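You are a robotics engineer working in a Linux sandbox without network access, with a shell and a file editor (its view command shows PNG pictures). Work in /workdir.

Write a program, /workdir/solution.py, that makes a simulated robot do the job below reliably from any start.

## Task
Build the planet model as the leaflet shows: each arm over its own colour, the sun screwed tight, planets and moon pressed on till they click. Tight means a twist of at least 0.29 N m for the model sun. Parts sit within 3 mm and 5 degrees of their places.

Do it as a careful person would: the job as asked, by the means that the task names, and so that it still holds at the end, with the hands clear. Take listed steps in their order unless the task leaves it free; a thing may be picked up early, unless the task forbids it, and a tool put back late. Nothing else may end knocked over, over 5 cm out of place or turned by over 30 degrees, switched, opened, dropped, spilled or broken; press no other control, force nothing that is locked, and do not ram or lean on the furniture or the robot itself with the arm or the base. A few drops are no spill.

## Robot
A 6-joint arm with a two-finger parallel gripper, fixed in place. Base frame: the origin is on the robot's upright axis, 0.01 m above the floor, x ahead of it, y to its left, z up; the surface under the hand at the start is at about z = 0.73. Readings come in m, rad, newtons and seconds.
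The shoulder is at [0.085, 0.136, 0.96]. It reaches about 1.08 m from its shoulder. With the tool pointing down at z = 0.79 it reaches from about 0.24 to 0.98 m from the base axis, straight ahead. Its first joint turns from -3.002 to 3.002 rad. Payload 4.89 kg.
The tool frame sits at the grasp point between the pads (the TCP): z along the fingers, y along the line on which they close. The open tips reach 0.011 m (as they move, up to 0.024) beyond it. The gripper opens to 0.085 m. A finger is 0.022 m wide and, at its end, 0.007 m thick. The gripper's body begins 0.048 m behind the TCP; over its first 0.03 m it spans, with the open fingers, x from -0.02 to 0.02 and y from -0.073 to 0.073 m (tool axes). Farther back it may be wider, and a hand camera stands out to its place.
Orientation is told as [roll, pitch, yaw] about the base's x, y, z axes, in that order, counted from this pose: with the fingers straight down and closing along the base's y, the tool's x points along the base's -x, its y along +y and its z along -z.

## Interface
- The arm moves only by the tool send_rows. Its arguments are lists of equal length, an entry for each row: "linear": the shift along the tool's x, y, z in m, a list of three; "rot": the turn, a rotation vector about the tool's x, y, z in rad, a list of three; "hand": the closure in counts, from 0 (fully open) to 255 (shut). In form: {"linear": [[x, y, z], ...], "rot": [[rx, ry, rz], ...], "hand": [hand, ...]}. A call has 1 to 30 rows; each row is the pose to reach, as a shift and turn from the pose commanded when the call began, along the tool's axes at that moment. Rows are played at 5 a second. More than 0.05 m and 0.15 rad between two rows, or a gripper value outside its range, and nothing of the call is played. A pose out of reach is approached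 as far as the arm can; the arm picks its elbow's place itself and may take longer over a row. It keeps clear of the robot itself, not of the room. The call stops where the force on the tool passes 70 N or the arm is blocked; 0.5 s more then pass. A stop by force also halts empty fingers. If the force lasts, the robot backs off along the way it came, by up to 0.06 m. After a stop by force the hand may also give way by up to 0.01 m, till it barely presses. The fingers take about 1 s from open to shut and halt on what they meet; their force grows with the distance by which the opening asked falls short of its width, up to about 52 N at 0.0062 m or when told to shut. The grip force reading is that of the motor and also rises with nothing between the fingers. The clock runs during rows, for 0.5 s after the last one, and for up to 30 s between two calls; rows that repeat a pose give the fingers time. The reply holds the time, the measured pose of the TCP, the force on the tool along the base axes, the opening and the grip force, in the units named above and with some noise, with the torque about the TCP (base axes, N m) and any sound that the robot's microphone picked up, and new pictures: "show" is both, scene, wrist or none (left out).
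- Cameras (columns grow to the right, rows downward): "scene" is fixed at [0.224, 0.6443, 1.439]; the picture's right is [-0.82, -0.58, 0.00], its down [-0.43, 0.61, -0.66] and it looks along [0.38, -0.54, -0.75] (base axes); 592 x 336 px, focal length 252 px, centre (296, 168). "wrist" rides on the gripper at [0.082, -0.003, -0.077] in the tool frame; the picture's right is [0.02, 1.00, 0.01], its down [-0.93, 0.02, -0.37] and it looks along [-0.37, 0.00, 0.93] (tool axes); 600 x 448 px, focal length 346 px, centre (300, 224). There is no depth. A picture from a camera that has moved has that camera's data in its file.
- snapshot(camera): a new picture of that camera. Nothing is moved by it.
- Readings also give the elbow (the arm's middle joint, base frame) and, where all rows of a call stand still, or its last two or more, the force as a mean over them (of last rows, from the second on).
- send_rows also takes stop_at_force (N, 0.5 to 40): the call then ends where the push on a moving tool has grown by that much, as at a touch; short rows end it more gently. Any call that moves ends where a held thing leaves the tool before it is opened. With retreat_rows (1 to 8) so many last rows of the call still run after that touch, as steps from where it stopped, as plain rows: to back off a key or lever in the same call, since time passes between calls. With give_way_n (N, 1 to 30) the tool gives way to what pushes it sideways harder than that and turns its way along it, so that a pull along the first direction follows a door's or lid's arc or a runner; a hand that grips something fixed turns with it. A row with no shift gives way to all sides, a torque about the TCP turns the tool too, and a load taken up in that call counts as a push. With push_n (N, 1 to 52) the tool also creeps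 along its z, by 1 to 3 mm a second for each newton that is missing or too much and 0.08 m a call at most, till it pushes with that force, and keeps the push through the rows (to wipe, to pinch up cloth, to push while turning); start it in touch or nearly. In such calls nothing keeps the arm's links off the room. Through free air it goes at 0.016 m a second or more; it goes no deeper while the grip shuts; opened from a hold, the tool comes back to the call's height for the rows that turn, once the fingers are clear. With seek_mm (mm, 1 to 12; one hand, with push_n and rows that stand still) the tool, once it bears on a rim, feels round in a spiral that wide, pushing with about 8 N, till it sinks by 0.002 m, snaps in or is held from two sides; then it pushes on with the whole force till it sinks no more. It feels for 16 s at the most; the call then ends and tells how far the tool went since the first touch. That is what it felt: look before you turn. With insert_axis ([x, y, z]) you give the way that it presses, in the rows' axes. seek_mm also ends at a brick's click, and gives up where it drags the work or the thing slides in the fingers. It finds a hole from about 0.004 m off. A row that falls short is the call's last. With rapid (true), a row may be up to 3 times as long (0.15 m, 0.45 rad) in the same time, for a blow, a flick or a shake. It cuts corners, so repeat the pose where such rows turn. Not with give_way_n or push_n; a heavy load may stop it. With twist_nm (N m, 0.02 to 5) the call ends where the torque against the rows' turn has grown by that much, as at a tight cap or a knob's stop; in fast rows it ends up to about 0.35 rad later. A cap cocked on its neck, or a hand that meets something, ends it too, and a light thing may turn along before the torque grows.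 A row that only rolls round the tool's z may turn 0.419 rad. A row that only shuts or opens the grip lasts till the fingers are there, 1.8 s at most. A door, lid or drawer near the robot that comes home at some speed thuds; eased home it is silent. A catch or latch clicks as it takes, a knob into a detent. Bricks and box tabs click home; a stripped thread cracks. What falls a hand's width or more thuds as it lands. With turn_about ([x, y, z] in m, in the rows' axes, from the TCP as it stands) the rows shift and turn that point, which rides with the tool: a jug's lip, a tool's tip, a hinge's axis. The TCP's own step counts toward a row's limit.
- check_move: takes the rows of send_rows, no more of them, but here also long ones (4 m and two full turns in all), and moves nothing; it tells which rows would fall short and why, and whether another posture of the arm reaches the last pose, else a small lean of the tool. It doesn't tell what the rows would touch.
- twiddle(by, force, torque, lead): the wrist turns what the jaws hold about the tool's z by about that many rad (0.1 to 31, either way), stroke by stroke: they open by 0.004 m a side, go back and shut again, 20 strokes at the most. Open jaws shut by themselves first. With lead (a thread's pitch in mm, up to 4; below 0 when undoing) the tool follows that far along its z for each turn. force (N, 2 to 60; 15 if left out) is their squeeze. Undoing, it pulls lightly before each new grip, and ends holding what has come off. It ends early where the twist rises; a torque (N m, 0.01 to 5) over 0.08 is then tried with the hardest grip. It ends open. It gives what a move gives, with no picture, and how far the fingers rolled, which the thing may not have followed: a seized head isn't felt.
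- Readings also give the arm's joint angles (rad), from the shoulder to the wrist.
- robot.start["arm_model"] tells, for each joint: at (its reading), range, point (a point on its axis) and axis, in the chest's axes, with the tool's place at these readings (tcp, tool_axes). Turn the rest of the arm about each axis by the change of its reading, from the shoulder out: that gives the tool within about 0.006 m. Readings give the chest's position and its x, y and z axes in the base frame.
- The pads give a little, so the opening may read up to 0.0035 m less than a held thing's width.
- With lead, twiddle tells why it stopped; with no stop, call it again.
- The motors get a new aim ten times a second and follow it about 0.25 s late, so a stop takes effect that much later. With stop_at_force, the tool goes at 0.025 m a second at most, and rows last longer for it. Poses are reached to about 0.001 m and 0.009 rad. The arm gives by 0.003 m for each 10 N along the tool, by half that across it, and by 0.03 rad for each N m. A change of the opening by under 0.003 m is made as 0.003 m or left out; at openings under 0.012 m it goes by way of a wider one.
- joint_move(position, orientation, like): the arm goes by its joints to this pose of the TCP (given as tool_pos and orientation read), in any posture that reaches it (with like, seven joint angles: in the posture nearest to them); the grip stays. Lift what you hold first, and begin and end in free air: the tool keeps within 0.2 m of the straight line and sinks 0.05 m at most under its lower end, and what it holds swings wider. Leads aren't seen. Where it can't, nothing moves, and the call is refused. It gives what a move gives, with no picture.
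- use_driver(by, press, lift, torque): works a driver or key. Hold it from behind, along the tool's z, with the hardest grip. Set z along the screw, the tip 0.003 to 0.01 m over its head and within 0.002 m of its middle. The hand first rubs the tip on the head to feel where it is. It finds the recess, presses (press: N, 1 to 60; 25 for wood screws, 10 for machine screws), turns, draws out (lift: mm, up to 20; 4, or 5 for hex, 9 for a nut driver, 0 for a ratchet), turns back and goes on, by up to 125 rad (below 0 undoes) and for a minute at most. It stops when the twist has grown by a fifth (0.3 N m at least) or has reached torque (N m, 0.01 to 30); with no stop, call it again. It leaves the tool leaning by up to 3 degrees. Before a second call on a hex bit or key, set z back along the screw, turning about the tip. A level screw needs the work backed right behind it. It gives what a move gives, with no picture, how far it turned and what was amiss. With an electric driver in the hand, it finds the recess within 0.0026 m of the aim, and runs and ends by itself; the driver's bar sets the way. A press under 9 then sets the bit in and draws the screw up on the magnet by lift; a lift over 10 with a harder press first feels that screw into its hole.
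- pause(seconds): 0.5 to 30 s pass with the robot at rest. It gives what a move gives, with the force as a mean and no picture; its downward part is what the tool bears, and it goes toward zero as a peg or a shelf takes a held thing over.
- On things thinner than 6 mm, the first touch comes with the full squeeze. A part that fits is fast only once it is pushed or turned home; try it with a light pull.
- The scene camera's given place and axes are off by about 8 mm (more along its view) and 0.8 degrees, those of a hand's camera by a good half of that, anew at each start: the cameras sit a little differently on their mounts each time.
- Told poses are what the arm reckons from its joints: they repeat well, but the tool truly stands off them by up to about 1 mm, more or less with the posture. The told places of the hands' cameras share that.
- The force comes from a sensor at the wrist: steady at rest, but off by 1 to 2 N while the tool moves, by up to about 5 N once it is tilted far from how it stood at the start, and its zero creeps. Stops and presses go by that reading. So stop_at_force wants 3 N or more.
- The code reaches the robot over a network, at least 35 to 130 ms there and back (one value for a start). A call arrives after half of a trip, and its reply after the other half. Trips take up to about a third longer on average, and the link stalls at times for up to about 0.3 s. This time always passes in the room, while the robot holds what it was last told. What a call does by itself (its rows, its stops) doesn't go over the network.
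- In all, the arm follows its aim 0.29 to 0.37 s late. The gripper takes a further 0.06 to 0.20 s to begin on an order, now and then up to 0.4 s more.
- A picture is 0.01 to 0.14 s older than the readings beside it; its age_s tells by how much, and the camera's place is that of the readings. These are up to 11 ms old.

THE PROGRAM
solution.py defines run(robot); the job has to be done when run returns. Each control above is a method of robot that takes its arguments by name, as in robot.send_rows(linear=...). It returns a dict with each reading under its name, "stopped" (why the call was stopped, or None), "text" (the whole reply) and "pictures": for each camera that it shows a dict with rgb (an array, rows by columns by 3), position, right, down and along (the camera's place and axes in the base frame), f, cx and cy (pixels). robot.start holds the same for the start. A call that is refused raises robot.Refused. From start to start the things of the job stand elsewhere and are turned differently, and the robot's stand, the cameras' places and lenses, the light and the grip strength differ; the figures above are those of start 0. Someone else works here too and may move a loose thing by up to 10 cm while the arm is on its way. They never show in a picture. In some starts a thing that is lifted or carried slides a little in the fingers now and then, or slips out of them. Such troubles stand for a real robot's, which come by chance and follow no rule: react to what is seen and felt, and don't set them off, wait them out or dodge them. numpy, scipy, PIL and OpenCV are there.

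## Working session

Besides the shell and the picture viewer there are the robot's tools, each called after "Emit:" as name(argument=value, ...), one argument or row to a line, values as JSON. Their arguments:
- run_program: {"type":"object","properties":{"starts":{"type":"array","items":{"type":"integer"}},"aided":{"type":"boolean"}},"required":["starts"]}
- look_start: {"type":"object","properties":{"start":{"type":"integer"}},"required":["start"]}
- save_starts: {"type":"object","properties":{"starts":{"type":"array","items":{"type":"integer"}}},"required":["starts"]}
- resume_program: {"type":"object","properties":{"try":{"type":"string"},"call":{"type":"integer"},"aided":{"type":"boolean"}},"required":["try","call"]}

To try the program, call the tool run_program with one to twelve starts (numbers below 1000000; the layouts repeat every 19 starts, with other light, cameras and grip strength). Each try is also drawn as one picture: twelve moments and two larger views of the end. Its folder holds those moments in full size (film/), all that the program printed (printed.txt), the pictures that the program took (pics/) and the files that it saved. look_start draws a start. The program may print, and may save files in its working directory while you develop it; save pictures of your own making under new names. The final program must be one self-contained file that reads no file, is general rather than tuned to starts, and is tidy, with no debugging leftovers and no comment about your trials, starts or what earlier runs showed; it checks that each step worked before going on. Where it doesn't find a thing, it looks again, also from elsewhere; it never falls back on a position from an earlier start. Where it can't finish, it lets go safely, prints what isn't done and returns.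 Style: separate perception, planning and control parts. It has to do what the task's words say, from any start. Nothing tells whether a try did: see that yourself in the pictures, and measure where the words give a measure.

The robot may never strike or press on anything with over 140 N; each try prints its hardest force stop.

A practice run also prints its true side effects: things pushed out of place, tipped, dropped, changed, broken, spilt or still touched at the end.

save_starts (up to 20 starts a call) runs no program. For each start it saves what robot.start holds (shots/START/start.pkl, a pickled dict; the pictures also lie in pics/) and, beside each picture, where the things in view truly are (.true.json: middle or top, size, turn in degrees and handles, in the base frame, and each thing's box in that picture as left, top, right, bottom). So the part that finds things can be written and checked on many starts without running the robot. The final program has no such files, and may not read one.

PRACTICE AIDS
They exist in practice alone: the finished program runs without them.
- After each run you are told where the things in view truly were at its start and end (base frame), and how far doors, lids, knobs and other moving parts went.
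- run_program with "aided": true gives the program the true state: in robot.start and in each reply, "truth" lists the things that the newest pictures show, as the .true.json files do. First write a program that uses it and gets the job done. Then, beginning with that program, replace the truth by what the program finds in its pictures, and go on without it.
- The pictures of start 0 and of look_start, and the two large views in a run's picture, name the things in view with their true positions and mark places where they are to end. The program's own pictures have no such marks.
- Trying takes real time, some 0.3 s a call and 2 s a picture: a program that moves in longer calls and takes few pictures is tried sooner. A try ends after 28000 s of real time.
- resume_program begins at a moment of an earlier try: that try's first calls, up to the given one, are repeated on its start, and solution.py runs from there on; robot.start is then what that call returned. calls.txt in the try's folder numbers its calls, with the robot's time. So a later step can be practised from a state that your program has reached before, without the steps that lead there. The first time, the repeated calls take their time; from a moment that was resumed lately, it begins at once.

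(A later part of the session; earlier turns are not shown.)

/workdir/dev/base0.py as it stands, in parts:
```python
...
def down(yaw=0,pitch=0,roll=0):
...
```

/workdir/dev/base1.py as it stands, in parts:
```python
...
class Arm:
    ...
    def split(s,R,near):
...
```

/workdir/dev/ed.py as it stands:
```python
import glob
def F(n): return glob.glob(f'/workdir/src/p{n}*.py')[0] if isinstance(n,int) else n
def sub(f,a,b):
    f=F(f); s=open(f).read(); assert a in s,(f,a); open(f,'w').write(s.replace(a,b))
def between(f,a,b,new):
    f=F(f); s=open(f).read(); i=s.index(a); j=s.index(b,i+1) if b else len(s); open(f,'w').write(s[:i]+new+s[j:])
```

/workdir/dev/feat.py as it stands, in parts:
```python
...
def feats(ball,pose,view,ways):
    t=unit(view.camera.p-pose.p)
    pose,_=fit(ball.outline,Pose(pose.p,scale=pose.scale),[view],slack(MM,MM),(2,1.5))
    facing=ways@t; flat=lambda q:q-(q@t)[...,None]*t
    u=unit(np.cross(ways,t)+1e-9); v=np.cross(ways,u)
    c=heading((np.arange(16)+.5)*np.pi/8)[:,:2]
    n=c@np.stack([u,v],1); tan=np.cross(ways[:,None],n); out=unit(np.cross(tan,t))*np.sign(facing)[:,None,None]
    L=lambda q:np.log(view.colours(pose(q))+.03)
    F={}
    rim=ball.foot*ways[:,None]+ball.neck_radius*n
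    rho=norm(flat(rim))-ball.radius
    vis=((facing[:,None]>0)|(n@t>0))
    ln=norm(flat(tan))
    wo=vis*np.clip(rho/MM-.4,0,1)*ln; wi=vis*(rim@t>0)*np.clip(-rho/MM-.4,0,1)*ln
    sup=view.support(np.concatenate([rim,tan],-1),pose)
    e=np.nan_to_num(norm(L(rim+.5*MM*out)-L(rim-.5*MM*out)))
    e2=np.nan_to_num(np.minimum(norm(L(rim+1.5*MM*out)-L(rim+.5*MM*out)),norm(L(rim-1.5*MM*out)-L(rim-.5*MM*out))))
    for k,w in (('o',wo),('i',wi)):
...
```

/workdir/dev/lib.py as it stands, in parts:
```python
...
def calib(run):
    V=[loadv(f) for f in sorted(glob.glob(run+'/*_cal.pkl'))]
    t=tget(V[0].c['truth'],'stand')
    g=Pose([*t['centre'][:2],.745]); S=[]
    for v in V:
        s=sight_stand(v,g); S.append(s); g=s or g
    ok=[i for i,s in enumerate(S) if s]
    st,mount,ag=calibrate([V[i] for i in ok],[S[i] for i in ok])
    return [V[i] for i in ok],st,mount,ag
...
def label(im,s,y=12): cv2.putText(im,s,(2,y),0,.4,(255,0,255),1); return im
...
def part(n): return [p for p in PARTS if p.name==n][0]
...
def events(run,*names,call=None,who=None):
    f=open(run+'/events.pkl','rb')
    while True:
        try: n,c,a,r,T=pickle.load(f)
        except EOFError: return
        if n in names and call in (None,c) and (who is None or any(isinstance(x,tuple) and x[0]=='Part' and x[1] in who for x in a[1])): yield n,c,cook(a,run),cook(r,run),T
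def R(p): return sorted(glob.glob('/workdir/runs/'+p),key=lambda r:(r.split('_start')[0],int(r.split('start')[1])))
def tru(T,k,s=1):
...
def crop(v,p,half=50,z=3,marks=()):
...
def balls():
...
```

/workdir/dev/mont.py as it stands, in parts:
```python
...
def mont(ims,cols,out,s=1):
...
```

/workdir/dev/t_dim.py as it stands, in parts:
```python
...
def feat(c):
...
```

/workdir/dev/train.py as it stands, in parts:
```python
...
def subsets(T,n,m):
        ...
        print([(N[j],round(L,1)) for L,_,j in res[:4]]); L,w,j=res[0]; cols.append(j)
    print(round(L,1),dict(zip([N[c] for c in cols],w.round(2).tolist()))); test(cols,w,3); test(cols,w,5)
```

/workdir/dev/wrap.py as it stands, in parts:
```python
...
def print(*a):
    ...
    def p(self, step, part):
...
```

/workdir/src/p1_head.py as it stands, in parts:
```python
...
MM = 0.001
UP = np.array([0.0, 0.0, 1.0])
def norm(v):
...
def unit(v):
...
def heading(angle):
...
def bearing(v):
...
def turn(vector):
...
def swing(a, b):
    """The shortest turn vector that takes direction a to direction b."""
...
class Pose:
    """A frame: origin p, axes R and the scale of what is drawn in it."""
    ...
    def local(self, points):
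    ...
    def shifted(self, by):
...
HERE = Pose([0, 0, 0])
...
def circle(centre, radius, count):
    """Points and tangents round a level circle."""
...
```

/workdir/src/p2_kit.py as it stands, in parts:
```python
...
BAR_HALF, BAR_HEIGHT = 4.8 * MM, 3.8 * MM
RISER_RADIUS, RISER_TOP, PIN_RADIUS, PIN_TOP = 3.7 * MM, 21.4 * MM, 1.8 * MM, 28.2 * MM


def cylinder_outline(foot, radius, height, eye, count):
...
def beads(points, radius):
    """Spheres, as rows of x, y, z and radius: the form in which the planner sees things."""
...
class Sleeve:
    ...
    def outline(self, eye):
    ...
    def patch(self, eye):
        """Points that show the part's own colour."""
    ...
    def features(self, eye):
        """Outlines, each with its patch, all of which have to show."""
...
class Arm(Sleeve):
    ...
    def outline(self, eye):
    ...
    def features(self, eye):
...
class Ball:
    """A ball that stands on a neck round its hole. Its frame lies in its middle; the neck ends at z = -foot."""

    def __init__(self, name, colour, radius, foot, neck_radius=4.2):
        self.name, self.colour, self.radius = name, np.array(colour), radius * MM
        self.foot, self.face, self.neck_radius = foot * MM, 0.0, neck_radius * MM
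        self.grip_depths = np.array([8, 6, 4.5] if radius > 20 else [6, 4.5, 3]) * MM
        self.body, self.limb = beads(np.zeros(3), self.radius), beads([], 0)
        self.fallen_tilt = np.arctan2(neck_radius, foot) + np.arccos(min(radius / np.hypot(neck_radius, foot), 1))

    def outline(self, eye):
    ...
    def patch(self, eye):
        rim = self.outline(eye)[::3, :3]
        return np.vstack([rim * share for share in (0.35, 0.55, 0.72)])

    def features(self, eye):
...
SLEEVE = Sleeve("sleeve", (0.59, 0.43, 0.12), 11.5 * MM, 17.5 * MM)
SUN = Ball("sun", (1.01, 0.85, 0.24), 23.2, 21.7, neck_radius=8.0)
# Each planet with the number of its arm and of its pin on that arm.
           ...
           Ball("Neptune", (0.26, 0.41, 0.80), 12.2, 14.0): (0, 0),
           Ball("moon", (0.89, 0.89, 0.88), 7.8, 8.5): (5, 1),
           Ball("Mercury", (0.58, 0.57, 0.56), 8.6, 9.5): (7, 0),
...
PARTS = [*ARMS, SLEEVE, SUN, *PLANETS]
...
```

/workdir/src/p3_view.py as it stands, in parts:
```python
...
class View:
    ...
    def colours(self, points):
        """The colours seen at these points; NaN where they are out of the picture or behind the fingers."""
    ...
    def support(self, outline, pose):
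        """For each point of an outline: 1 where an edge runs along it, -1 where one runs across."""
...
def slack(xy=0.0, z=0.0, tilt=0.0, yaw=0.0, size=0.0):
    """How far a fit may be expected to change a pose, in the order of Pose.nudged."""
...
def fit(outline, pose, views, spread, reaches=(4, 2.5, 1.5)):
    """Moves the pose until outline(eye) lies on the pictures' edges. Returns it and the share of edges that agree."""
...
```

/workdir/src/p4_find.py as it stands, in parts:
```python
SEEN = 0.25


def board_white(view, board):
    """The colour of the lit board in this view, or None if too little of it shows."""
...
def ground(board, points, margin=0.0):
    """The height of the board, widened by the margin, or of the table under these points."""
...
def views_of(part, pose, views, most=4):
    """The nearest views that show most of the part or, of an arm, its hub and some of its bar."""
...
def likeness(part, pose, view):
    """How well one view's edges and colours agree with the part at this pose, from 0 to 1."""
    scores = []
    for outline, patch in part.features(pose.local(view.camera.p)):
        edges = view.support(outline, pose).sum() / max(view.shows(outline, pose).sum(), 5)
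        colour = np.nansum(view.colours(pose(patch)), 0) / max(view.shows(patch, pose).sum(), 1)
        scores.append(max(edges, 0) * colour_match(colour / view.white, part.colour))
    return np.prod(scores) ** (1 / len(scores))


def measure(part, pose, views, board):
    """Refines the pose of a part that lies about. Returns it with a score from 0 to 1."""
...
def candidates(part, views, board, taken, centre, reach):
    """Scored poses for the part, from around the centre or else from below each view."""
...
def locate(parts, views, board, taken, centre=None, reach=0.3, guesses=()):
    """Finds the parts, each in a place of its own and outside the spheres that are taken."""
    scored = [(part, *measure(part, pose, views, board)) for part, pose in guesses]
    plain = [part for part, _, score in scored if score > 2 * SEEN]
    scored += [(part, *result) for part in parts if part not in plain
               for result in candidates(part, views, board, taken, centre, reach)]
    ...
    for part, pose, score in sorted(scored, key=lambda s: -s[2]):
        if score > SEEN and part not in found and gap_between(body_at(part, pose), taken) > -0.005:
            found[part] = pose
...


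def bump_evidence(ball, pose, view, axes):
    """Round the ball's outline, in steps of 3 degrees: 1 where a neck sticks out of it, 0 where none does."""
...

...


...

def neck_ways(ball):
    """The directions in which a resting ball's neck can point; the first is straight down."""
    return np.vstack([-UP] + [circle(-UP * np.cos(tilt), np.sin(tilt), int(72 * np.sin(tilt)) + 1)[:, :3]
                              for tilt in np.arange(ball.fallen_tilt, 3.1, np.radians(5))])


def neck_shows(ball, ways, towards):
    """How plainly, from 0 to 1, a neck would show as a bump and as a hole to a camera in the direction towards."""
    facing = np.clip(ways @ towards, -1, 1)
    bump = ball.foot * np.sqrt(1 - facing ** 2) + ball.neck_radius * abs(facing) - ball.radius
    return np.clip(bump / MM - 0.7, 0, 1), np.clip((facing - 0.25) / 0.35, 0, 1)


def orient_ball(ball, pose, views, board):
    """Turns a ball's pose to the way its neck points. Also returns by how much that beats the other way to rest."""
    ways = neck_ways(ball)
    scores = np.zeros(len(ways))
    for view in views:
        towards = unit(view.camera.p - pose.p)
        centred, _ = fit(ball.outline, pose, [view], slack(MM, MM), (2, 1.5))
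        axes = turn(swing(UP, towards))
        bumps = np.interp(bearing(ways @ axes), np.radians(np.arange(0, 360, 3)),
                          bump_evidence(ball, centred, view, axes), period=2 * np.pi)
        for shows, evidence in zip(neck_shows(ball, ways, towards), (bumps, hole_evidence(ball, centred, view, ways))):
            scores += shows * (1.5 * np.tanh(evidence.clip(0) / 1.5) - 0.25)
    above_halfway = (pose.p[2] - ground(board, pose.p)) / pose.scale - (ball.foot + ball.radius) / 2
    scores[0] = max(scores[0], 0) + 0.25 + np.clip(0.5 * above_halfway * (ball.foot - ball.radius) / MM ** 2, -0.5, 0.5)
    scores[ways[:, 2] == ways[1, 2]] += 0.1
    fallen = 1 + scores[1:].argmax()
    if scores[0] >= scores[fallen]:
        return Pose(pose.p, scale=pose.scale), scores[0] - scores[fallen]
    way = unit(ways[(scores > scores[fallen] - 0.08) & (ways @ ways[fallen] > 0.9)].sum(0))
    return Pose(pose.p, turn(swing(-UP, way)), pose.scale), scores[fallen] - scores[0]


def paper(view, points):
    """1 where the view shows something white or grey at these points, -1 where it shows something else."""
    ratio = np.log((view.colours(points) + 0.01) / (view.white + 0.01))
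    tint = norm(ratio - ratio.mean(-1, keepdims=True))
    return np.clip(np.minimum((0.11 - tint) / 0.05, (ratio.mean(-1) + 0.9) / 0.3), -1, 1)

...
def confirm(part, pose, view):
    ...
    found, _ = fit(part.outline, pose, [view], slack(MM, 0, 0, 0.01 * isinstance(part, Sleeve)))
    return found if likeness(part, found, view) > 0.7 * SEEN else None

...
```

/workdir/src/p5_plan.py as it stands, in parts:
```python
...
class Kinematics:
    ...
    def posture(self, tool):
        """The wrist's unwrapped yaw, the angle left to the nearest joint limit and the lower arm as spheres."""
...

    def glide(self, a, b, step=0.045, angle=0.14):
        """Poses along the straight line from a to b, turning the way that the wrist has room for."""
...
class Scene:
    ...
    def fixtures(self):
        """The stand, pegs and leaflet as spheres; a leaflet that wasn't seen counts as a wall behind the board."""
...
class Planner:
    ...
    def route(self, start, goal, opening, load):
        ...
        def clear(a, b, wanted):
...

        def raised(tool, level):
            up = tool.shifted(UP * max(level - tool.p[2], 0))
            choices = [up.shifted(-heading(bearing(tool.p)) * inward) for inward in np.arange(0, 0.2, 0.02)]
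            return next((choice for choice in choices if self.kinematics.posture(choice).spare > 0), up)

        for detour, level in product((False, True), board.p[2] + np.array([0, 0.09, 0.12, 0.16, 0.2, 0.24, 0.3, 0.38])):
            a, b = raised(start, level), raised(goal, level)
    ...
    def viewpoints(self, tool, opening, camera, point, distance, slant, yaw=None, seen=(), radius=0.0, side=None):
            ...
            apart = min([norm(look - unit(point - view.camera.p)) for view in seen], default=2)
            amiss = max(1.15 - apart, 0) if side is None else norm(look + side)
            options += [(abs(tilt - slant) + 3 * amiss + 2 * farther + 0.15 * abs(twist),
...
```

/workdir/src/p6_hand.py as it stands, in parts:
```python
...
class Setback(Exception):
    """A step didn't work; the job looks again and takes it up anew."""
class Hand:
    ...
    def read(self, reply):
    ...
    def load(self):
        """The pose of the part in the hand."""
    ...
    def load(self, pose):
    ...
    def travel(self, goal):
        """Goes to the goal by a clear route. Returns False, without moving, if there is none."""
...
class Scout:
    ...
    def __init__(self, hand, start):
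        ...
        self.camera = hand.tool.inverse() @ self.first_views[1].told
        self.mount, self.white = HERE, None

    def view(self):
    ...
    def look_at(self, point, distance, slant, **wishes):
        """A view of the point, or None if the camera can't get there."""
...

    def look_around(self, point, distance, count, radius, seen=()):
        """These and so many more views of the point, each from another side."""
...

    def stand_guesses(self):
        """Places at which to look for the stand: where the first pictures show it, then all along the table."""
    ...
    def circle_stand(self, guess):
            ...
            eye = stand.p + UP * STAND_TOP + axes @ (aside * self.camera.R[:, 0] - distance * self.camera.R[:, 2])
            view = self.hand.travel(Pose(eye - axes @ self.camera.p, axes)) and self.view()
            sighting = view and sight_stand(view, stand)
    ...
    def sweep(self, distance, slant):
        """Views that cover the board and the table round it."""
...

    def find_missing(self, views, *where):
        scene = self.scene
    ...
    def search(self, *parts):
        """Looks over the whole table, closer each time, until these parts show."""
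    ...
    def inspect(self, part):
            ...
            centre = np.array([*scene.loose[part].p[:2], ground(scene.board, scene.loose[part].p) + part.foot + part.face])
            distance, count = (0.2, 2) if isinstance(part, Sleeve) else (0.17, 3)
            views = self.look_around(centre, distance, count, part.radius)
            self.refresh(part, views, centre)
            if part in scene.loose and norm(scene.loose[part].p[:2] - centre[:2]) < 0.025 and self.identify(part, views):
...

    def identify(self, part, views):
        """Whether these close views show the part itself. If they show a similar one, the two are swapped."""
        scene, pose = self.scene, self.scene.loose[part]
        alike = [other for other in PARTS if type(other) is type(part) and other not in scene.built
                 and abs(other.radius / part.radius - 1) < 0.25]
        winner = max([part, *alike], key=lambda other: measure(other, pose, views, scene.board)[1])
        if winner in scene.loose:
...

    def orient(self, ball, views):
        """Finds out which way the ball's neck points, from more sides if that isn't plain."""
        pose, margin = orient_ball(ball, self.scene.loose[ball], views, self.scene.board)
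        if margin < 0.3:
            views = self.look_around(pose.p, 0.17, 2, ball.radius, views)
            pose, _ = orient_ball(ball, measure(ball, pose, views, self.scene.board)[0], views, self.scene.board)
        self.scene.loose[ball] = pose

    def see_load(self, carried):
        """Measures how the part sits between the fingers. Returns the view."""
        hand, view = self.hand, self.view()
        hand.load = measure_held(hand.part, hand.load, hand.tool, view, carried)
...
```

```bash
cd /workdir/dev; python - <<'E'
import pickle,numpy as np
names,D=pickle.load(open('/workdir/tmp/feat.pkl','rb'))
if 'na' not in names:
    D=[(*d[:4],np.concatenate([d[4]]+[d[4][...,[names.index(k+'o')]]+d[4][...,[names.index(k+'i')]] for k in ('n','sup','e','s3')],-1),*d[5:]) for d in D]
    names+=['na','supa','ea','s3a']; pickle.dump((names,D),open('/workdir/tmp/feat.pkl','wb'))
E
cat >> train.py <<'E'
    bad=[];ns=[]
    for run,c,k,ways,X,y,T,hs,foot,rad in D:
        if len(T)<7: continue
        for j,s in enumerate(subsets(T,3,8)):
            s=list(s); ex=np.zeros((len(ways),3),'f4'); ex[0,0]=1; ex[0,1]=np.clip((hs[j%4]-(foot+rad)/2+.0005)*(foot-rad)*1e6,-1,1); ex[ways[:,2]==ways[1,2],2]=1
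            while True:
                sc=np.hstack([X[s].sum(0),ex])[:,cols]@w; b=sc.argmax(); r=np.argmax(sc-99*(ways@ways[b]>np.cos(.4))); m=sc[b]-sc[r]
                if m>5 or len(s)==7: break
                q=T@ways[b or r]; q[s]=-9; s.append(q.argmax())
            ns.append(len(s)); e=np.degrees(np.arccos(min(ways[b]@ways[y],1)))
            if e>15: bad.append('%s/%s:%d e%d m%.1f'%(run[3:],k,y>0,e,m))
    print('adaptive',np.bincount(ns),bad)
E
sed -i 's/; test(cols,w,5)//' train.py
for f in "nh hold na s3a silsup" "nh hold na ea silsup" "nh hold no s3o silsup ni s3i" "nh hold no eo silsup" "nh hold na s3a silsup hsup"; do python train.py 0 $f | cut -c1-330; done
```

```text
66.8 {'up': 6.33, 'height': 7.84, 'ring': 2.58, 'nh': -2.69, 'hold': 4.82, 'na': -0.64, 's3a': 4.85, 'silsup': -2.39}
3 views 330 margins [2.04 2.72 5.69 9.21] 10 ['s14/Uranus:FU e48 m0.6', 's3/moon:FU e67 m0.7', 's3/moon:FF e29 m1.8', 's4/Mercury:FU e62 m1.6', 's4/Mercury:FU e62 m0.6', 's4/Uranus:FF e83 m2.9', 's4/Uranus:FF e24 m1.7', 's7/moon:FF e54 m2.0', 's7/moon:FF e54 m0.5', 's7/moon:FU e67 m0.2']
adaptive [  0   0   0 229  26   8   3  19] ['s4/Uranus:1 e83 m0.7']
55.8 {'up': 5.54, 'height': 7.97, 'ring': 2.26, 'nh': -2.16, 'hold': 4.33, 'na': -1.64, 'ea': 5.01, 'silsup': -2.16}
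3 views 330 margins [1.86 3.01 5.37 9.17] 9 ['s14/Uranus:FU e48 m0.9', 's3/moon:FF e29 m1.4', 's4/Mercury:FU e62 m1.8', 's4/Mercury:FU e62 m1.7', 's4/Mercury:FU e96 m1.3', 's4/Uranus:FF e83 m1.6', 's7/moon:FF e49 m2.6', 's7/moon:FF e54 m0.8', 's7/moon:FU e67 m0.4']
adaptive [  0   0   0 228  34   7   2  14] []
64.7 {'up': 5.76, 'height': 7.22, 'ring': 1.76, 'nh': -0.5, 'hold': 5.61, 'no': 0.04, 's3o': 4.1, 'silsup': -2.57, 'ni': -2.65, 's3i': 5.98}
3 views 330 margins [1.78 2.91 5.78 9.15] 11 ['s14/Uranus:FU e48 m0.4', 's3/moon:FU e67 m0.9', 's3/moon:FF e29 m1.2', 's4/Mercury:FU e62 m1.7', 's4/Mercury:FU e62 m0.6', 's4/Mercury:FU e96 m0.1', 's4/Uranus:FF e83 m2.3', 's4/Uranus:FF e24 m1.3', 's7/moon:FF e54 m1.5', 's7/moon:FF e54 m0.4', 's7/moon:FU e67 m0.5']
adaptive [  0   0   0 231  32   5   7  10] []
67.8 {'up': 5.07, 'height': 7.8, 'ring': 2.34, 'nh': -2.43, 'hold': 6.73, 'no': -1.09, 'eo': 5.25, 'silsup': -2.52}
3 views 330 margins [1.37 2.93 5.42 9.13] 8 ['s3/moon:FF e29 m1.6', 's4/Mercury:FU e62 m2.4', 's4/Mercury:FU e62 m2.0', 's4/Mercury:FU e96 m3.5', 's4/Uranus:FF e83 m2.0', 's7/moon:FF e49 m1.4', 's7/moon:FF e129 m0.0', 's7/moon:FU e67 m0.7']
adaptive [  0   0   0 223  31  12   5  14] []
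65.3 {'up': 6.38, 'height': 7.78, 'ring': 2.53, 'nh': -3.24, 'hold': 3.84, 'na': -0.55, 's3a': 4.63, 'silsup': -2.48, 'hsup': 2.63}
3 views 330 margins [2.05 2.92 5.74 9.32] 10 ['s14/Uranus:FU e48 m0.9', 's3/moon:FU e67 m0.8', 's3/moon:FF e29 m1.6', 's4/Mercury:FU e62 m1.5', 's4/Mercury:FU e62 m0.6', 's4/Uranus:FF e83 m2.9', 's4/Uranus:FF e24 m1.5', 's7/moon:FF e54 m1.6', 's7/moon:FF e54 m0.2', 's7/moon:FU e67 m0.4']
adaptive [  0   0   0 233  27   4   2  19] ['s4/Uranus:1 e83 m0.5']
```

```bash
cd /workdir; cat > /tmp/e.py <<'E'
import sys; sys.path.insert(0,'/workdir/dev')
from ed import *
between(4,'def bump_evidence(','def paper(','''def neck_ways(ball):
    """The directions in which a resting ball's neck can point; the first is straight down."""
    return np.vstack([-UP] + [circle(-UP * np.cos(tilt), np.sin(tilt), int(72 * np.sin(tilt)) + 1)[:, :3]
                              for tilt in np.arange(ball.fallen_tilt, 3.1, np.radians(5))])


def neck_evidence(ball, pose, view, ways):
    """Log odds for each way the neck could point: its rim shows, its hole is dark, it breaks the ball's outline."""
    def seen(points):
        return np.log(view.colours(pose(points)) + 0.03)

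    def flat(vectors):
        return vectors - (vectors @ towards)[..., None] * towards

    def edge(points, tangents):
        return view.support(np.concatenate([points, tangents], -1), pose)

    towards = unit(view.camera.p - pose.p)
    pose, _ = fit(ball.outline, Pose(pose.p, scale=pose.scale), [view], slack(MM, MM), (2, 1.5))
    facing, side, end = ways @ towards, unit(np.cross(ways, towards) + 1e-9), ball.foot * ways[:, None]
    spokes = heading((np.arange(16) + 0.5) * np.pi / 8)[:, :2] @ np.stack([side, np.cross(ways, side)], 1)
    rim, along = end + NECK_RADIUS * spokes, np.cross(ways[:, None], spokes)
    across, outward = 0.5 * MM * unit(np.cross(along, towards)), unit(flat(rim))
    beyond = (norm(flat(rim)) - ball.radius) / MM
    shown = (((facing[:, None] > 0) | (spokes @ towards > 0)) & ((beyond > 0) | (rim @ towards > 0))
             ) * np.clip(abs(beyond) - 0.4, 0, 1) * norm(flat(along))
    contrast = np.tanh(np.nan_to_num(norm(seen(rim + across) - seen(rim - across))) / 0.3)
    unbroken = (beyond > 0) * edge(ball.radius * outward, np.cross(towards, outward))
    hole, lip = (seen(end + radius * spokes).mean(-1) for radius in (1.1 * MM, 3.6 * MM))
    darkness = np.tanh(np.nan_to_num(np.sort(lip, 1)[:, :10].mean(1) - hole.mean(1), nan=0.15).clip(0) / 0.5)
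    return ((shown * (1.25 * contrast * edge(rim, along) - 0.55 * unbroken - 0.4)).sum(1)
            + np.clip((facing - 0.15) / 0.4, 0, 1) * (4.3 * darkness - 2.2))


def orient_ball(ball, pose, views, board):
    """Turns a ball's pose to the way its neck points. In doubt, also returns the side from which to look again."""
    ways = neck_ways(ball)
    scores = sum(neck_evidence(ball, pose, view, ways) for view in views) + 2.2 * (ways[:, 2] == ways[1, 2])
    higher = ((pose.p[2] - ground(board, pose.p)) / pose.scale - (ball.foot + ball.radius) / 2) / MM + 0.5
    scores[0] += 5.5 + 7 * np.clip(higher * (ball.foot - ball.radius) / MM, -1, 1) * (abs(higher) < 3)
    best = scores.argmax()
    nearby = ways @ ways[best] > 0.92
    rival = np.where(nearby, -np.inf, scores).argmax()
    way = unit(np.exp(scores - scores[best])[nearby] @ ways[nearby]) if best else -UP
    return Pose(pose.p, turn(swing(-UP, way)), pose.scale), ways[best or rival] if scores[best] < scores[rival] + 5 else None


''')
sub(2,'PIN_RADIUS, PIN_TOP = 3.7 * MM, 21.4 * MM, 1.8 * MM, 28.2 * MM\n','PIN_RADIUS, PIN_TOP = 3.7 * MM, 21.4 * MM, 1.8 * MM, 28.2 * MM\nNECK_RADIUS = 4.2 * MM\n')
sub(2,'radius, foot, neck_radius=4.2):','radius, foot):')
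sub(2,'self.foot, self.face, self.neck_radius = foot * MM, 0.0, neck_radius * MM','self.foot, self.face = foot * MM, 0.0')
sub(2,'''        self.fallen_tilt = np.arctan2(neck_radius, foot) + np.arccos(min(radius / np.hypot(neck_radius, foot), 1))
''','''        rim = np.hypot(NECK_RADIUS, self.foot)
        self.fallen_tilt = np.arccos(self.foot / rim) + np.arccos(min((self.radius - 0.5 * MM) / rim, 0.95))
''')
sub(2,', neck_radius=8.0)',')')
sub(2,'7.8, 8.5)','7.7, 8.1)')
between(6,'    def orient(self','    def see_load','''    def orient(self, ball, views):
        """Finds out which way the ball's neck points, from more sides if that isn't plain."""
        board, pose = self.scene.board, self.scene.loose[ball]
        for remaining in range(4, -1, -1):
            pose, doubt = orient_ball(ball, fit(ball.outline, pose, views, slack(0.003, 0.003))[0], views, board)
            if doubt is None or not remaining:
                break
            views += filter(None, [self.look_at(pose.p, 0.15, 1.1, seen=views, radius=ball.radius, side=doubt)])
        self.scene.loose[ball] = pose

''')
sub(5,'amiss = max(1.15 - apart, 0) if side is None else norm(look + side)','amiss = max(1.4 * np.sin(slant) + 0.1 - apart, 0) if side is None else norm(look + side) + (apart < 0.2)')
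between(6,'    def look_around(','    def stand_guesses','''    def look_around(self, part, point):
        """Close views, each from another side, of a part that lies at this point."""
        count, distance, slant = (3, 0.16, 1.1) if type(part) is Ball else (2 + isinstance(part, Ball), 0.2, 0.8)
        views = []
        for _ in range(count):
            views += filter(None, [self.look_at(point, distance, slant, seen=views, radius=part.radius)])
        return views

''')
sub(6,'''            distance, count = (0.2, 2) if isinstance(part, Sleeve) else (0.17, 3)
            views = self.look_around(centre, distance, count, part.radius)
''','''            views = self.look_around(part, centre)
''')
E
python /tmp/e.py; cd dev; cat > t_ori2.py <<'E'
from lib import *
import collections
S=collections.defaultdict(list)
for run,c,k,P,V,b,t in balls():
    P=fit(k.outline,P,V,slack(.003,.003))[0]
    Q,d=orient_ball(k,P,V,b)
    if d is not None or abs(np.degrees(Q.tilt)-t['tilt'])>6: print(run,c,k.name,len(V),'%.0f'%np.degrees(Q.tilt),t['tilt'],d is not None)
    S[k.name].append(measure(k,P,V[:3],b)[1]); S[k.name+' low'].append(measure(k,P,V[3::2] or V,b)[1]); S[k.name+' like']+=[likeness(k,P,v) for v in V]
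for n,v in S.items(): print(n,np.percentile(v,[0,5,25,50]).round(2))
E
python t_ori2.py
```

```text
021s9 261 sun 3 0 0 True
021s9 500 Neptune 3 53 50 True
023s0 241 sun 3 82 0 True
023s0 377 Neptune 3 0 0 True
023s0 399 moon 3 0 0 True
023s0 438 moon 3 0 0 True
023s0 477 moon 3 65 67 True
023s0 500 moon 3 67 67 True
023s0 519 moon 3 66 67 True
023s0 538 moon 3 117 122 True
023s3 265 sun 3 0 0 True
023s3 429 moon 3 0 0 True
023s3 448 moon 3 0 68 True
023s3 808 moon 3 65 68 True
023s4 348 sun 3 75 0 True
023s4 456 Uranus 3 49 49 True
023s4 521 moon 3 0 0 True
023s4 544 moon 3 120 122 True
023s4 621 moon 3 70 68 True
023s8 293 sun 3 73 0 True
023s14 442 Uranus 3 89 90 True
023s14 461 Uranus 3 0 47 True
024s4 145 Mercury 9 63 62 True
024s13 193 moon 9 115 122 False
024s13 226 moon 9 115 122 False
Jupiter [0.52 0.54 0.57 0.61]
Jupiter low [0.46 0.5  0.56 0.6 ]
Jupiter like [0.63 0.68 0.74 0.78]
sun [0.62 0.64 0.7  0.73]
sun low [0.62 0.64 0.7  0.73]
sun like [0.74 0.74 0.81 0.83]
Uranus [0.56 0.57 0.63 0.68]
Uranus low [0.51 0.53 0.62 0.65]
Uranus like [0.46 0.58 0.68 0.78]
Neptune [0.66 0.66 0.7  0.71]
Neptune low [0.62 0.63 0.66 0.7 ]
Neptune like [0.68 0.72 0.8  0.86]
moon [0.24 0.28 0.31 0.39]
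moon low [0.21 0.25 0.3  0.39]
moon like [0.11 0.22 0.35 0.46]
Earth [0.56 0.57 0.63 0.67]
Earth low [0.51 0.54 0.63 0.69]
Earth like [0.42 0.63 0.72 0.8 ]
Mars [0.57 0.6  0.63 0.67]
Mars low [0.57 0.57 0.61 0.64]
Mars like [0.45 0.61 0.71 0.77]
Venus [0.49 0.5  0.57 0.61]
Venus low [0.34 0.36 0.41 0.53]
Venus like [0.05 0.32 0.54 0.68]
Mercury [0.38 0.39 0.48 0.53]
Mercury low [0.3  0.37 0.43 0.46]
Mercury like [0.18 0.3  0.45 0.57]
```

```bash
cd /workdir; cat > /tmp/e.py <<'E'
import sys; sys.path.insert(0,'/workdir/dev')
from ed import *
sub(2,'NECK_RADIUS = 4.2 * MM\n','')
sub(2,'colour, radius, foot):','colour, radius, foot, neck_radius=4.2):')
sub(2,'self.foot, self.face = foot * MM, 0.0','self.foot, self.face, self.neck_radius = foot * MM, 0.0, neck_radius * MM')
sub(2,'NECK_RADIUS','self.neck_radius')
sub(2,'23.2, 21.7)','23.2, 21.7, neck_radius=8.2)')
sub(4,'NECK_RADIUS','ball.neck_radius')
sub(4,'(seen(end + radius * spokes).mean(-1) for radius in (1.1 * MM, 3.6 * MM))','(seen(end + share * ball.neck_radius * spokes).mean(-1) for share in (0.26, 0.86))')
E
python /tmp/e.py; cd dev; python t_ori2.py | grep "^0.*sun"; cd ..; for s in 3 4 8 14; do echo == $s; grep "PRINT\|inspect ( moon\|confirm (moon\|> [a-z_]* ( moon" runs/023_start$s/log.txt | sed 's/TRUE@[0-9]*//; s/ z\[.*//' | awk '$1>400' | head -14 | cut -c1-150; done; cat dev/t_loc.py
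```

```text
021s9 261 sun 3 0 0 True
023s0 241 sun 3 0 0 True
023s4 348 sun 3 0 0 True
023s8 293 sun 3 0 0 True
== 3
 420  907.6 > install ( moon)
 429  927.0 inspect ( moon) -> <824.3 176.9 752.6 y0.7 t60.9>   [0.824, 0.177, 0.753] y43.0 t0
 429  927.0 > rehouse ( moon)
 429  927.0 > pick ( moon (<-5.5 0.0 20.5 y90.4 t167.0> 0.02772))
 432  934.4 confirm (moon <824.3 176.9 752.6 y0.7 t60.9> v432) -> <824.0 177.0 752.6 y0.7 t60.9>   [0.824, 0.177, 0.753] y43.0 t0
 448  964.6 inspect ( moon) -> <794.2 150.4 751.5 y-23.9 t65.2>   [0.794, 0.15, 0.752] y18.0 t68
 448  964.6 > rehouse ( moon)
 448  964.6 > pick ( moon (<-5.5 0.0 20.5 y58.6 t120.8> 0.02772))
 452  981.2 confirm (moon <794.2 150.4 751.5 y-23.9 t65.2> v452) -> <794.1 150.4 751.5 y-23.9 t65.2>   [0.794, 0.15, 0.752] y18.0 t68
 526 1125.7 PRINT moon: it isn't where it seemed to be
 526 1125.7 > install ( moon)
 667 1365.2 PRINT moon: it is nowhere to be seen
 667 1365.2 > install ( moon)
 763 1520.7 PRINT moon: it is nowhere to be seen
== 4
 513 1040.1 > install ( moon)
 521 1056.9 inspect ( moon) -> <877.5 -363.0 755.9 y14.3 t62.6>   [0.877, -0.362, 0.756] y26.0 t0
 521 1056.9 > rehouse ( moon)
 521 1056.9 > pick ( moon (<-5.5 0.0 19.1 y-74.3 t117.4> 0.02777))
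 525 1069.2 confirm (moon <877.5 -363.0 755.9 y14.3 t62.6> v525) -> <878.0 -362.6 755.9 y14.3 t62.6>   [0.877, -0.362, 0.756] y26.0 t0
 544 1105.7 inspect ( moon) -> <785.6 -157.7 755.4 y2.4 t126.0>   [0.785, -0.158, 0.756] y13.0 t122
 544 1105.7 > rehouse ( moon)
 544 1105.7 > pick ( moon (<-5.5 0.0 20.6 y87.9 t66.0> 0.02777))
 547 1111.6 confirm (moon <785.6 -157.7 755.4 y2.4 t126.0> v547) -> <785.2 -157.9 755.4 y2.4 t126.0>   [0.785, -0.158, 0.756] y13.0 t122
 621 1250.2 inspect ( moon) -> <758.8 -183.8 755.6 y5.1 t60.9> 3.8s  [0.759, -0.184, 0.755] y-43.0 t68
 621 1250.2 > rehouse ( moon)
 621 1250.2 > pick ( moon (<-0.0 0.0 20.6 y-155.2 t111.7> 0.02777))
 626 1265.5 confirm (moon <758.8 -183.8 755.6 y5.1 t60.9> v626) -> None   [0.759, -0.184, 0.755] y-43.0 t68
 626 1265.5 PRINT moon: it has been moved
== 8
 479 1021.3 > install ( moon)
 493 1049.5 inspect ( moon) -> <790.5 -14.5 764.4 y17.2 t64.9>   [0.791, -0.015, 0.765] y120.0 t0
 493 1049.5 > rehouse ( moon)
 493 1049.5 > pick ( moon (<5.5 -0.0 20.5 y159.9 t127.0> 0.02738))
 496 1063.3 confirm (moon <790.5 -14.5 764.4 y17.2 t64.9> v496) -> <790.9 -14.4 764.4 y17.2 t64.9>   [0.791, -0.015, 0.765] y120.0 t0
 500 1070.4 PRINT moon: there is no clear way to its place
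 500 1070.4 PRINT moon: there is no clear way to its place
 500 1070.4 PRINT moon: there is no clear way to its place
 500 1070.4 PRINT moon: there is no clear way to its place
 500 1070.4 PRINT moon: there is no clear way to its place
 500 1070.4 PRINT moon: there is no clear way to its place
 500 1070.4 PRINT Mercury: there is no clear way to its place
 500 1070.4 PRINT Mercury: there is no clear way to its place
 500 1070.4 PRINT Mercury: there is no clear way to its place
== 14
 517 1045.3 > install ( moon)
 527 1067.2 inspect ( moon) -> <535.6 -632.3 758.5 y-1.9 t75.9>  
 527 1067.2 > rehouse ( moon)
 527 1067.2 > pick ( moon (<0.0 0.0 17.5 y91.9 t104.1> 0.02759))
 530 1081.5 confirm (moon <535.6 -632.3 758.5 y-1.9 t75.9> v530) -> <535.1 -632.5 758.5 y-1.9 t75.9>  
 548 1112.3 inspect ( moon) -> <608.0 -460.6 758.0 y3.3 t79.9>  
 548 1112.3 > rehouse ( moon)
 548 1112.3 > pick ( moon (<0.0 0.0 19.0 y-92.4 t112.0> 0.02759))
 551 1120.5 confirm (moon <608.0 -460.6 758.0 y3.3 t79.9> v551) -> <607.9 -460.1 758.0 y3.3 t79.9>  
 571 1158.3 inspect ( moon) -> <607.9 -457.0 758.5 y9.3 t60.9>  
 571 1158.3 > rehouse ( moon)
 571 1158.3 > pick ( moon (<-5.5 -0.0 19.0 y-77.7 t125.1> 0.02759))
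 575 1172.9 confirm (moon <607.9 -457.0 758.5 y9.3 t60.9> v575) -> <607.9 -457.3 758.5 y9.3 t60.9>  
 594 1208.3 inspect ( moon) -> <608.7 -458.9 757.6 y13.2 t89.3>  
from lib import *
ims=[]
for spec in sys.argv[1:]:
    rn,call,name=spec.split(':'); k=part(name); run=R(rn)[0]
    n,c,a,r,T=next(events(run,'locate',call=int(call) if call else None))
    parts,V,board,taken,*area=a; t=tru(T,k,board.scale); print(spec,t and (t['centre'],t['yaw'],t['tilt']))
    C=sorted(candidates(k,V,board,taken,*(area[:2] or (None,.3))),key=lambda x:-x[1]); P=true_poses([t],board.scale)[k]
    for p,s in C[:2]+[measure(k,P,V,board)]:
        print('  ',fp(p),'%.2f gap %.4f'%(s,gap_between(body_at(k,p),taken)),['%.2f'%likeness(k,p,v) for v in views_of(k,p,V)],[o.name for o in r if o is not k and gap_between(body_at(k,p),body_at(o,r[o]))<-.005])
    vs=sorted([v for v in V if (abs(v.project(P.p)-v.middle)<v.middle).all()],key=lambda v:norm(v.camera.p-P.p))
    for v in (vs*2)[:2]: ims.append(label(crop(v,P.p,60,2,[(k,C[0][0] if C else None),(k,P)]),spec[-16:]+' %d'%v.call))
mont(ims,6,'/workdir/tmp/m.png')
```

```bash
cd /workdir/dev; cat > t_moon.py <<'E'
from lib import *
k=part('moon'); ims=[]
for run in R('023_start[34]'):
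    for n,c,a,r,T in events(run,'locate'):
        parts,V,board,taken,*area=a
        if k not in parts or c<420 or c>820: continue
        t=tru(T,k); P=Pose(t['centre'],scale=board.scale)
        C=sorted(candidates(k,V,board,taken,*(area[:2] or (None,.3))),key=lambda x:-x[1])
        good=[s for p,s in C if norm(p.p-P.p)<.004]; bad=[(p,s) for p,s in C if norm(p.p-P.p)>=.004]
        Q,s=measure(k,P,V,board)
        print(run[-1],c,len(V),'found' if k in r else '-','%.0f'%(norm(r[k].p-P.p)*1000) if k in r else '','true %.2f'%s,['%.2f'%likeness(k,Q,v) for v in views_of(k,Q,V)],'cand %.2f'%max(good,default=0),'false %.2f'%(bad[0][1] if bad else 0))
        for v in views_of(k,Q,V)[:1]: ims.append(label(crop(v,Q.p,35,2),'%d true'%c))
        if bad and bad[0][1]>.15: ims.append(label(crop(views_of(k,bad[0][0],V)[0],bad[0][0].p,35,2,[(k,bad[0][0])]),'%d F%.2f'%(c,bad[0][1])))
mont(ims,8,'/workdir/tmp/m.png')
E
python t_moon.py
```

```text
3 429 3 found 1 true 0.39 ['0.61', '0.49', '0.33'] cand 0.39 false 0.14
3 448 3 found 1 true 0.38 ['0.55', '0.37', '0.53'] cand 0.39 false 0.27
3 468 3 found 2 true 0.24 ['0.41', '0.25', '0.37'] cand 0.23 false 0.26
3 474 3 found 372 true 0.00 [] cand 0.00 false 0.27
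3 480 3 -  true 0.24 ['0.50', '0.22', '0.23'] cand 0.00 false 0.20
3 520 18 found 7 true 0.31 ['0.32', '0.35', '0.51'] cand 0.00 false 0.28
3 526 3 -  true 0.29 ['0.46', '0.44', '0.22'] cand 0.29 false 0.10
3 565 18 found 4 true 0.31 ['0.25', '0.37', '0.52'] cand 0.26 false 0.27
3 571 3 -  true 0.26 ['0.45', '0.45', '0.13'] cand 0.07 false 0.13
3 610 18 -  true 0.33 ['0.32', '0.35', '0.54'] cand 0.22 false 0.23
3 667 24 -  true 0.38 ['0.60', '0.64', '0.62', '0.07'] cand 0.38 false 0.15
3 706 18 -  true 0.33 ['0.28', '0.39', '0.55'] cand 0.20 false 0.22
3 763 24 -  true 0.35 ['0.51', '0.66', '0.61', '0.07'] cand 0.22 false 0.16
3 802 18 found 4 true 0.31 ['0.38', '0.27', '0.53'] cand 0.26 false 0.25
3 808 3 found 1 true 0.29 ['0.39', '0.40', '0.35'] cand 0.28 false 0.14
4 521 3 found 1 true 0.29 ['0.35', '0.39', '0.52'] cand 0.30 false 0.18
4 544 3 found 1 true 0.31 ['0.40', '0.31', '0.54'] cand 0.32 false 0.16
4 565 3 found 1 true 0.41 ['0.53', '0.36', '0.58'] cand 0.41 false 0.17
4 573 3 -  true 0.22 ['0.58', '0.24', '0.08'] cand 0.22 false 0.14
4 611 18 found 0 true 0.32 ['0.54', '0.45', '0.16', '0.57'] cand 0.32 false 0.29
4 621 3 found 1 true 0.41 ['0.27', '0.64', '0.59'] cand 0.41 false 0.13
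4 637 3 found 0 true 0.40 ['0.60', '0.45', '0.52'] cand 0.40 false 0.13
4 653 3 found 0 true 0.35 ['0.55', '0.44', '0.39'] cand 0.34 false 0.17
```

View /workdir/tmp/m.png

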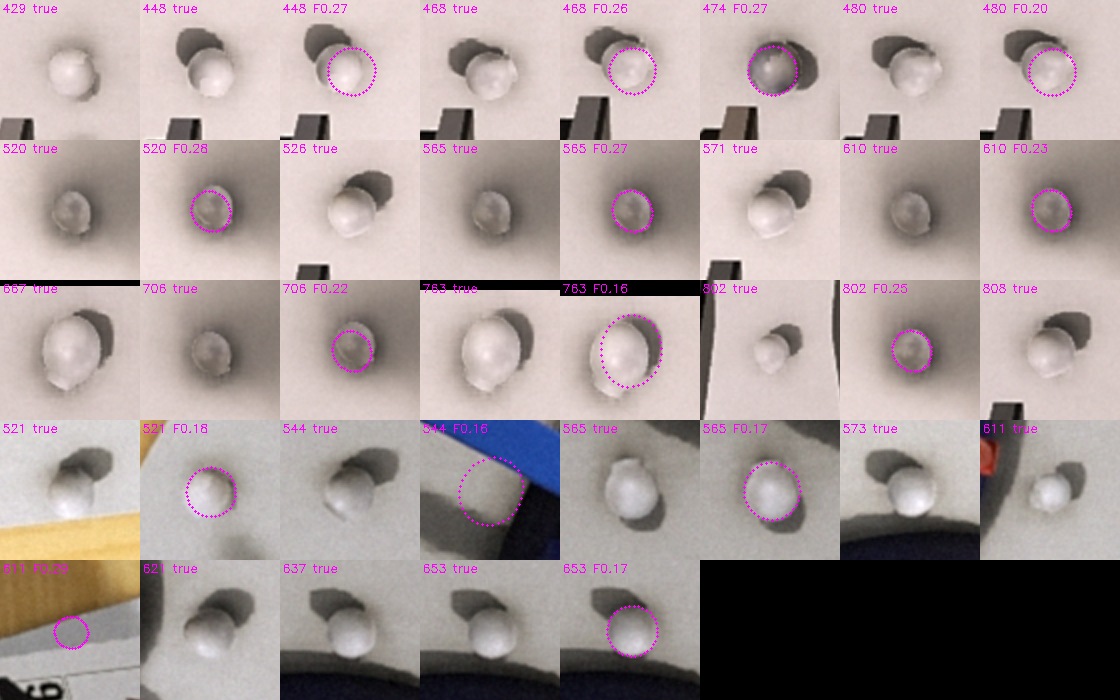

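```bash
cd /workdir/dev; cat > t_mm.py <<'E'
from lib import *
import collections,re
S=collections.defaultdict(list); mid=Ball('x',(1,1,1),8.15,9)
for run,c,k,P,V,b,t in balls():
    if k.name not in ('moon','Mercury'): continue
    for W in (V[:3],V[3::2],V[4::2]):
        if len(W)<3: continue
        Q,ag=fit(mid.outline,P,W,slack(.003,.003,size=.1)); S[k.name+' r'].append(8.15*Q.scale/P.scale)
        L=[np.nanmean(v.colours(P(k.patch(P.local(v.camera.p))))/v.white) for v in W]; S[k.name+' max'].append(max(L)); S[k.name+' mean'].append(np.mean(L))
        L=[np.nanmean(v.colours(P.p+circle(UP*.7*k.radius,.2*k.radius,8)[:,:3])/v.white) for v in W]; S[k.name+' topmax'].append(max(L)); S[k.name+' topmed'].append(np.median(L))
        S[k.name+' ratio'].append(measure(part('moon'),P,W,b)[1]/measure(part('Mercury'),P,W,b)[1])
for run in R('02[134]_*'):
    if not os.path.exists(run+'/events.pkl'): continue
    L=open(run+'/log.txt').read().split('\n'); w=None
    sc=[r[0].scale for _,_,_,r,_ in events(run,'calibrate')]
    for l in L:
        m=re.search(r' w ([0-9.]+)',l)
        if m: w=float(m[1])
        m=re.search(r'measure_held \(([a-zA-Z ]+) <.*False\)',l)
        if m: S['w '+m[1]].append((w-2*part(m[1]).radius*sc[0])*1000)
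for n,v in sorted(S.items()): print(n,len(v),np.percentile(v,[0,5,50,95,100]).round(2))
E
python t_mm.py
```

```text
Mercury max 48 [0.36 0.43 0.56 0.71 0.78]
Mercury mean 48 [0.32 0.35 0.46 0.55 0.56]
Mercury r 48 [8.38 8.39 8.55 8.71 8.72]
Mercury ratio 48 [0.13 0.24 0.37 0.51 0.58]
Mercury topmax 48 [0.6  0.62 0.75 0.87 0.89]
Mercury topmed 48 [0.36 0.54 0.66 0.79 0.81]
moon max 49 [0.67 0.75 0.93 1.08 1.14]
moon mean 49 [0.56 0.61 0.81 0.91 0.98]
moon r 49 [7.53 7.61 7.78 7.91 8.  ]
moon ratio 49 [0.82 1.03 1.72 2.48 2.79]
moon topmax 49 [0.95 0.98 1.06 1.2  1.23]
moon topmed 49 [0.8  0.92 1.01 1.09 1.14]
w Earth 1 [-0.35 -0.35 -0.35 -0.35 -0.35]
w Jupiter 7 [-2.34 -2.2  -1.49 -0.91 -0.88]
w Mars 8 [-0.36 -0.28  0.17  0.36  0.4 ]
w Mercury 14 [-0.62 -0.6  -0.08  0.65  0.99]
w Neptune 6 [-1.16 -1.12 -0.72 -0.4  -0.38]
w Saturn 8 [-1.13 -1.11 -0.36 -0.08 -0.08]
w Uranus 10 [-1.88 -1.88 -1.28 -0.78 -0.53]
w Venus 8 [-1.43 -1.41 -1.09 -0.58 -0.54]
w blue arm 8 [-0.21 -0.2  -0.03  0.4   0.47]
w brown arm 6 [-0.21 -0.21 -0.1   0.06  0.07]
w green arm 7 [-0.29 -0.26 -0.12  0.05  0.07]
w grey arm 6 [-0.21 -0.21 -0.04  0.45  0.47]
w moon 37 [-0.67 -0.5  -0.19  1.49  1.73]
w orange arm 7 [-0.21 -0.21 -0.12  0.05  0.07]
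w red arm 6 [-0.21 -0.21 -0.04  0.33  0.41]
w sleeve 7 [-0.05 -0.04  0.13  0.19  0.22]
w sun 6 [-0.76 -0.75 -0.51 -0.22 -0.14]
w teal arm 7 [-0.12 -0.12  0.03  0.39  0.47]
w yellow arm 7 [-0.21 -0.18  0.03  0.21  0.21]
```

```bash
cd /workdir; cat > /tmp/e.py <<'E'
import sys; sys.path.insert(0,'/workdir/dev')
from ed import *
sub(2,'''        rim = self.outline(eye)[::3, :3]
        return np.vstack([rim * share for share in (0.35, 0.55, 0.72)])
''','''        """Points towards the top, where the light is most even."""
        middle = unit(unit(eye) + UP)
        ring = circle(np.zeros(3), middle[2] ** 2, 12)[:, :3] @ turn(swing(UP, middle)).T
        return self.radius * unit(np.vstack([middle + ring * spread for spread in (0.37, 0.66, 1.0)]))
''')
sub(4,'''SEEN = 0.25


def board_white''','''def least_score(part):
    """The score from which a part counts as seen; pale ones stand out less from the board."""
    return 0.19 if norm(part.colour - 1) < 0.3 else 0.25


def board_white''')
sub(4,'score > 2 * SEEN]','score > 0.5]')
sub(4,'if score > SEEN and part not in found and gap_between','if score > least_score(part) and part not in found and gap_between')
sub(4,'0.7 * SEEN','0.7 * least_score(part)')
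sub(4,'''    scores = []
    for outline, patch in part.features(''','''    scores, pose = [], Pose(pose.p, scale=pose.scale) if type(part) is Ball else pose
    for outline, patch in part.features(''')
sub(4,'''def neck_ways(''','''def best_match(parts, pose, views, board):
    """Which of these parts close views show at this pose, by looks and by size."""
    def score(part):
        sized, _ = fit(part.outline, pose, views, slack(0.003, 0.003, size=0.1))
        return measure(part, pose, views, board)[1] / (1 + ((sized.scale / pose.scale - 1) / 0.06) ** 2)

    return max(parts, key=score)


def neck_ways(''')
sub(6,'winner = max([part, *alike], key=lambda other: measure(other, pose, views, scene.board)[1])','winner = best_match([part, *alike], pose, views, scene.board)')
sub(6,'''        alike = [other for other in PARTS if type(other) is type(part) and other not in scene.built
''','''        alike = [other for other in PARTS if type(other) is type(part) and other not in [part, *scene.built]
''')
# reach
between(5,'        def raised(tool, level):','        for detour, level','''        def raised(tool, level):
            return self.kinematics.within_reach(tool.shifted(UP * max(level - tool.p[2], 0)))

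        if self.kinematics.posture(goal).spare < 0:
            return None
''')
sub(5,'''    def glide(self''','''    def within_reach(self, tool):
        """The pose, drawn toward the robot if it is too far away."""
        choices = [tool.shifted(-heading(bearing(tool.p)) * inward) for inward in np.arange(0, 0.2, 0.02)]
        return next((choice for choice in choices if self.posture(choice).spare > 0), tool)

    def glide(self''')
sub(6,'view = self.hand.travel(Pose(eye - axes @ self.camera.p, axes)) and self.view()','''tool = self.planner.kinematics.within_reach(Pose(eye - axes @ self.camera.p, axes))
            view = self.hand.travel(tool) and self.view()''')
# blacklist
between(6,'    def find_missing(','    def identify(','''    def find_missing(self, views, skipped=(), *where):
        scene = self.scene
        missing = [part for part in PARTS if part not in scene.loose and part not in scene.built]
        taken = np.vstack([scene.fixtures(), scene.taken(), beads(skipped, 0.005)])
        scene.loose.update(locate(missing, views, scene.board, taken, *where))

    def search(self, *parts):
        """Looks over the whole table, closer each time, until these parts show."""
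        for distance, slant in ((0.28, 0.25), (0.22, 0.5)):
            if any(part not in self.scene.loose for part in parts):
                self.find_missing(self.sweep(distance, slant), self.false_leads)

    def refresh(self, part, views, centre):
        """Finds the part, and those of its neighbours that these views show, anew."""
        loose = self.scene.loose
        shown = [other for other, pose in loose.items() if other is part
                 or (norm(pose.p[:2] - centre[:2]) < 0.1 and len(views_of(other, pose, views)) > 1)]
        self.find_missing(views, (), centre, 0.15, [(other, loose.pop(other)) for other in shown])

    def inspect(self, part):
        """Looks closely at a loose part, makes sure that it is this one and returns its pose."""
        scene = self.scene
        for _ in range(4):
            self.search(part)
            if part not in scene.loose:
                self.false_leads.clear()
                raise Setback("it is nowhere to be seen")
            centre = np.array([*scene.loose[part].p[:2], ground(scene.board, scene.loose[part].p) + part.foot + part.face])
            views = self.look_around(part, centre)
            self.refresh(part, views, centre)
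            if part not in scene.loose:
                self.false_leads.append(centre)
            elif norm(scene.loose[part].p[:2] - centre[:2]) < 0.025 and self.identify(part, views):
                self.false_leads.clear()
                if type(part) is Ball:
                    self.orient(part, views)
                return scene.loose[part]
        raise Setback("it isn't where it seemed to be")

''')
sub(6,'self.mount, self.white = HERE, None','self.mount, self.white, self.false_leads = HERE, None, []')
E
python /tmp/e.py; cd dev; python t_ori2.py | grep -v "^0"; cd ..; grep -H "tighten" runs/023_*/log.txt | cut -c10-100; for s in 0 2 3 4 8 14; do echo -n "s$s: "; awk '/> install/{n=$6} /lower \(/{c[n]++} END{for(k in c) printf "%s%d ",k,c[k]; print ""}' runs/023_start$s/log.txt; done; grep -n "PRINT" runs/023_start2/log.txt
```

```text
Jupiter [0.54 0.56 0.58 0.62]
Jupiter low [0.49 0.51 0.59 0.62]
Jupiter like [0.63 0.7  0.76 0.79]
sun [0.69 0.7  0.73 0.75]
sun low [0.69 0.7  0.73 0.75]
sun like [0.78 0.81 0.84 0.88]
Uranus [0.61 0.61 0.66 0.71]
Uranus low [0.55 0.6  0.65 0.68]
Uranus like [0.51 0.65 0.77 0.81]
Neptune [0.67 0.67 0.7  0.72]
Neptune low [0.61 0.62 0.66 0.72]
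Neptune like [0.66 0.7  0.81 0.87]
moon [0.25 0.28 0.32 0.39]
moon low [0.24 0.28 0.33 0.38]
moon like [0.11 0.24 0.4  0.48]
Earth [0.57 0.58 0.64 0.67]
Earth low [0.54 0.56 0.62 0.67]
Earth like [0.54 0.61 0.72 0.8 ]
Mars [0.57 0.58 0.64 0.65]
Mars low [0.48 0.54 0.62 0.64]
Mars like [0.53 0.6  0.7  0.75]
Venus [0.52 0.55 0.63 0.66]
Venus low [0.41 0.45 0.53 0.61]
Venus like [0.08 0.45 0.69 0.75]
Mercury [0.43 0.44 0.51 0.58]
Mercury low [0.44 0.44 0.5  0.53]
Mercury like [0.26 0.43 0.59 0.65]
start0/log.txt: 291  644.0 tighten () -> 0.41  
start14/log.txt: 346  731.2 tighten () -> 0.34  
start2/log.txt: 349  752.1 tighten () -> 0.43  
start3/log.txt: 316  713.6 tighten () -> 0.35  
start4/log.txt: 396  816.5 tighten () -> 0.4  
start8/log.txt: 351  773.3 tighten () -> 0.44  
s0: orange1 brown1 Neptune)1 Saturn)1 sleeve)1 grey1 red1 yellow1 Jupiter)1 moon)6 sun)1 Uranus)1 green1 teal1 blue1 
s2: Mars)1 Mercury)1 orange1 1 brown1 Neptune)1 Saturn)1 sleeve)1 grey1 red1 yellow3 Earth)1 Jupiter)1 moon)1 sun)1 Uranus)1 Venus)1 green1 teal1 blue1 
s3: orange1 brown1 Neptune)1 Saturn)1 sleeve)1 grey1 red1 yellow1 Jupiter)1 moon)2 sun)1 Uranus)1 green1 teal1 blue1 
s4: orange1 brown1 Neptune)1 Saturn)1 sleeve)1 grey1 red1 yellow1 Jupiter)1 moon)2 sun)1 Uranus)2 green1 teal1 blue2 
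s8: orange1 brown1 Neptune)1 Saturn)2 sleeve)1 grey1 red1 yellow1 Jupiter)1 sun)1 Uranus)1 green1 teal1 blue1 
s14: orange1 1 brown1 Neptune)1 Saturn)2 sleeve)1 grey1 red1 yellow1 Jupiter)1 moon)6 sun)1 Uranus)4 green1 teal1 blue1 
404: 212  444.0 PRINT yellow arm: it doesn't go down the post
1069: 579 1220.5 PRINT The model is built.
```

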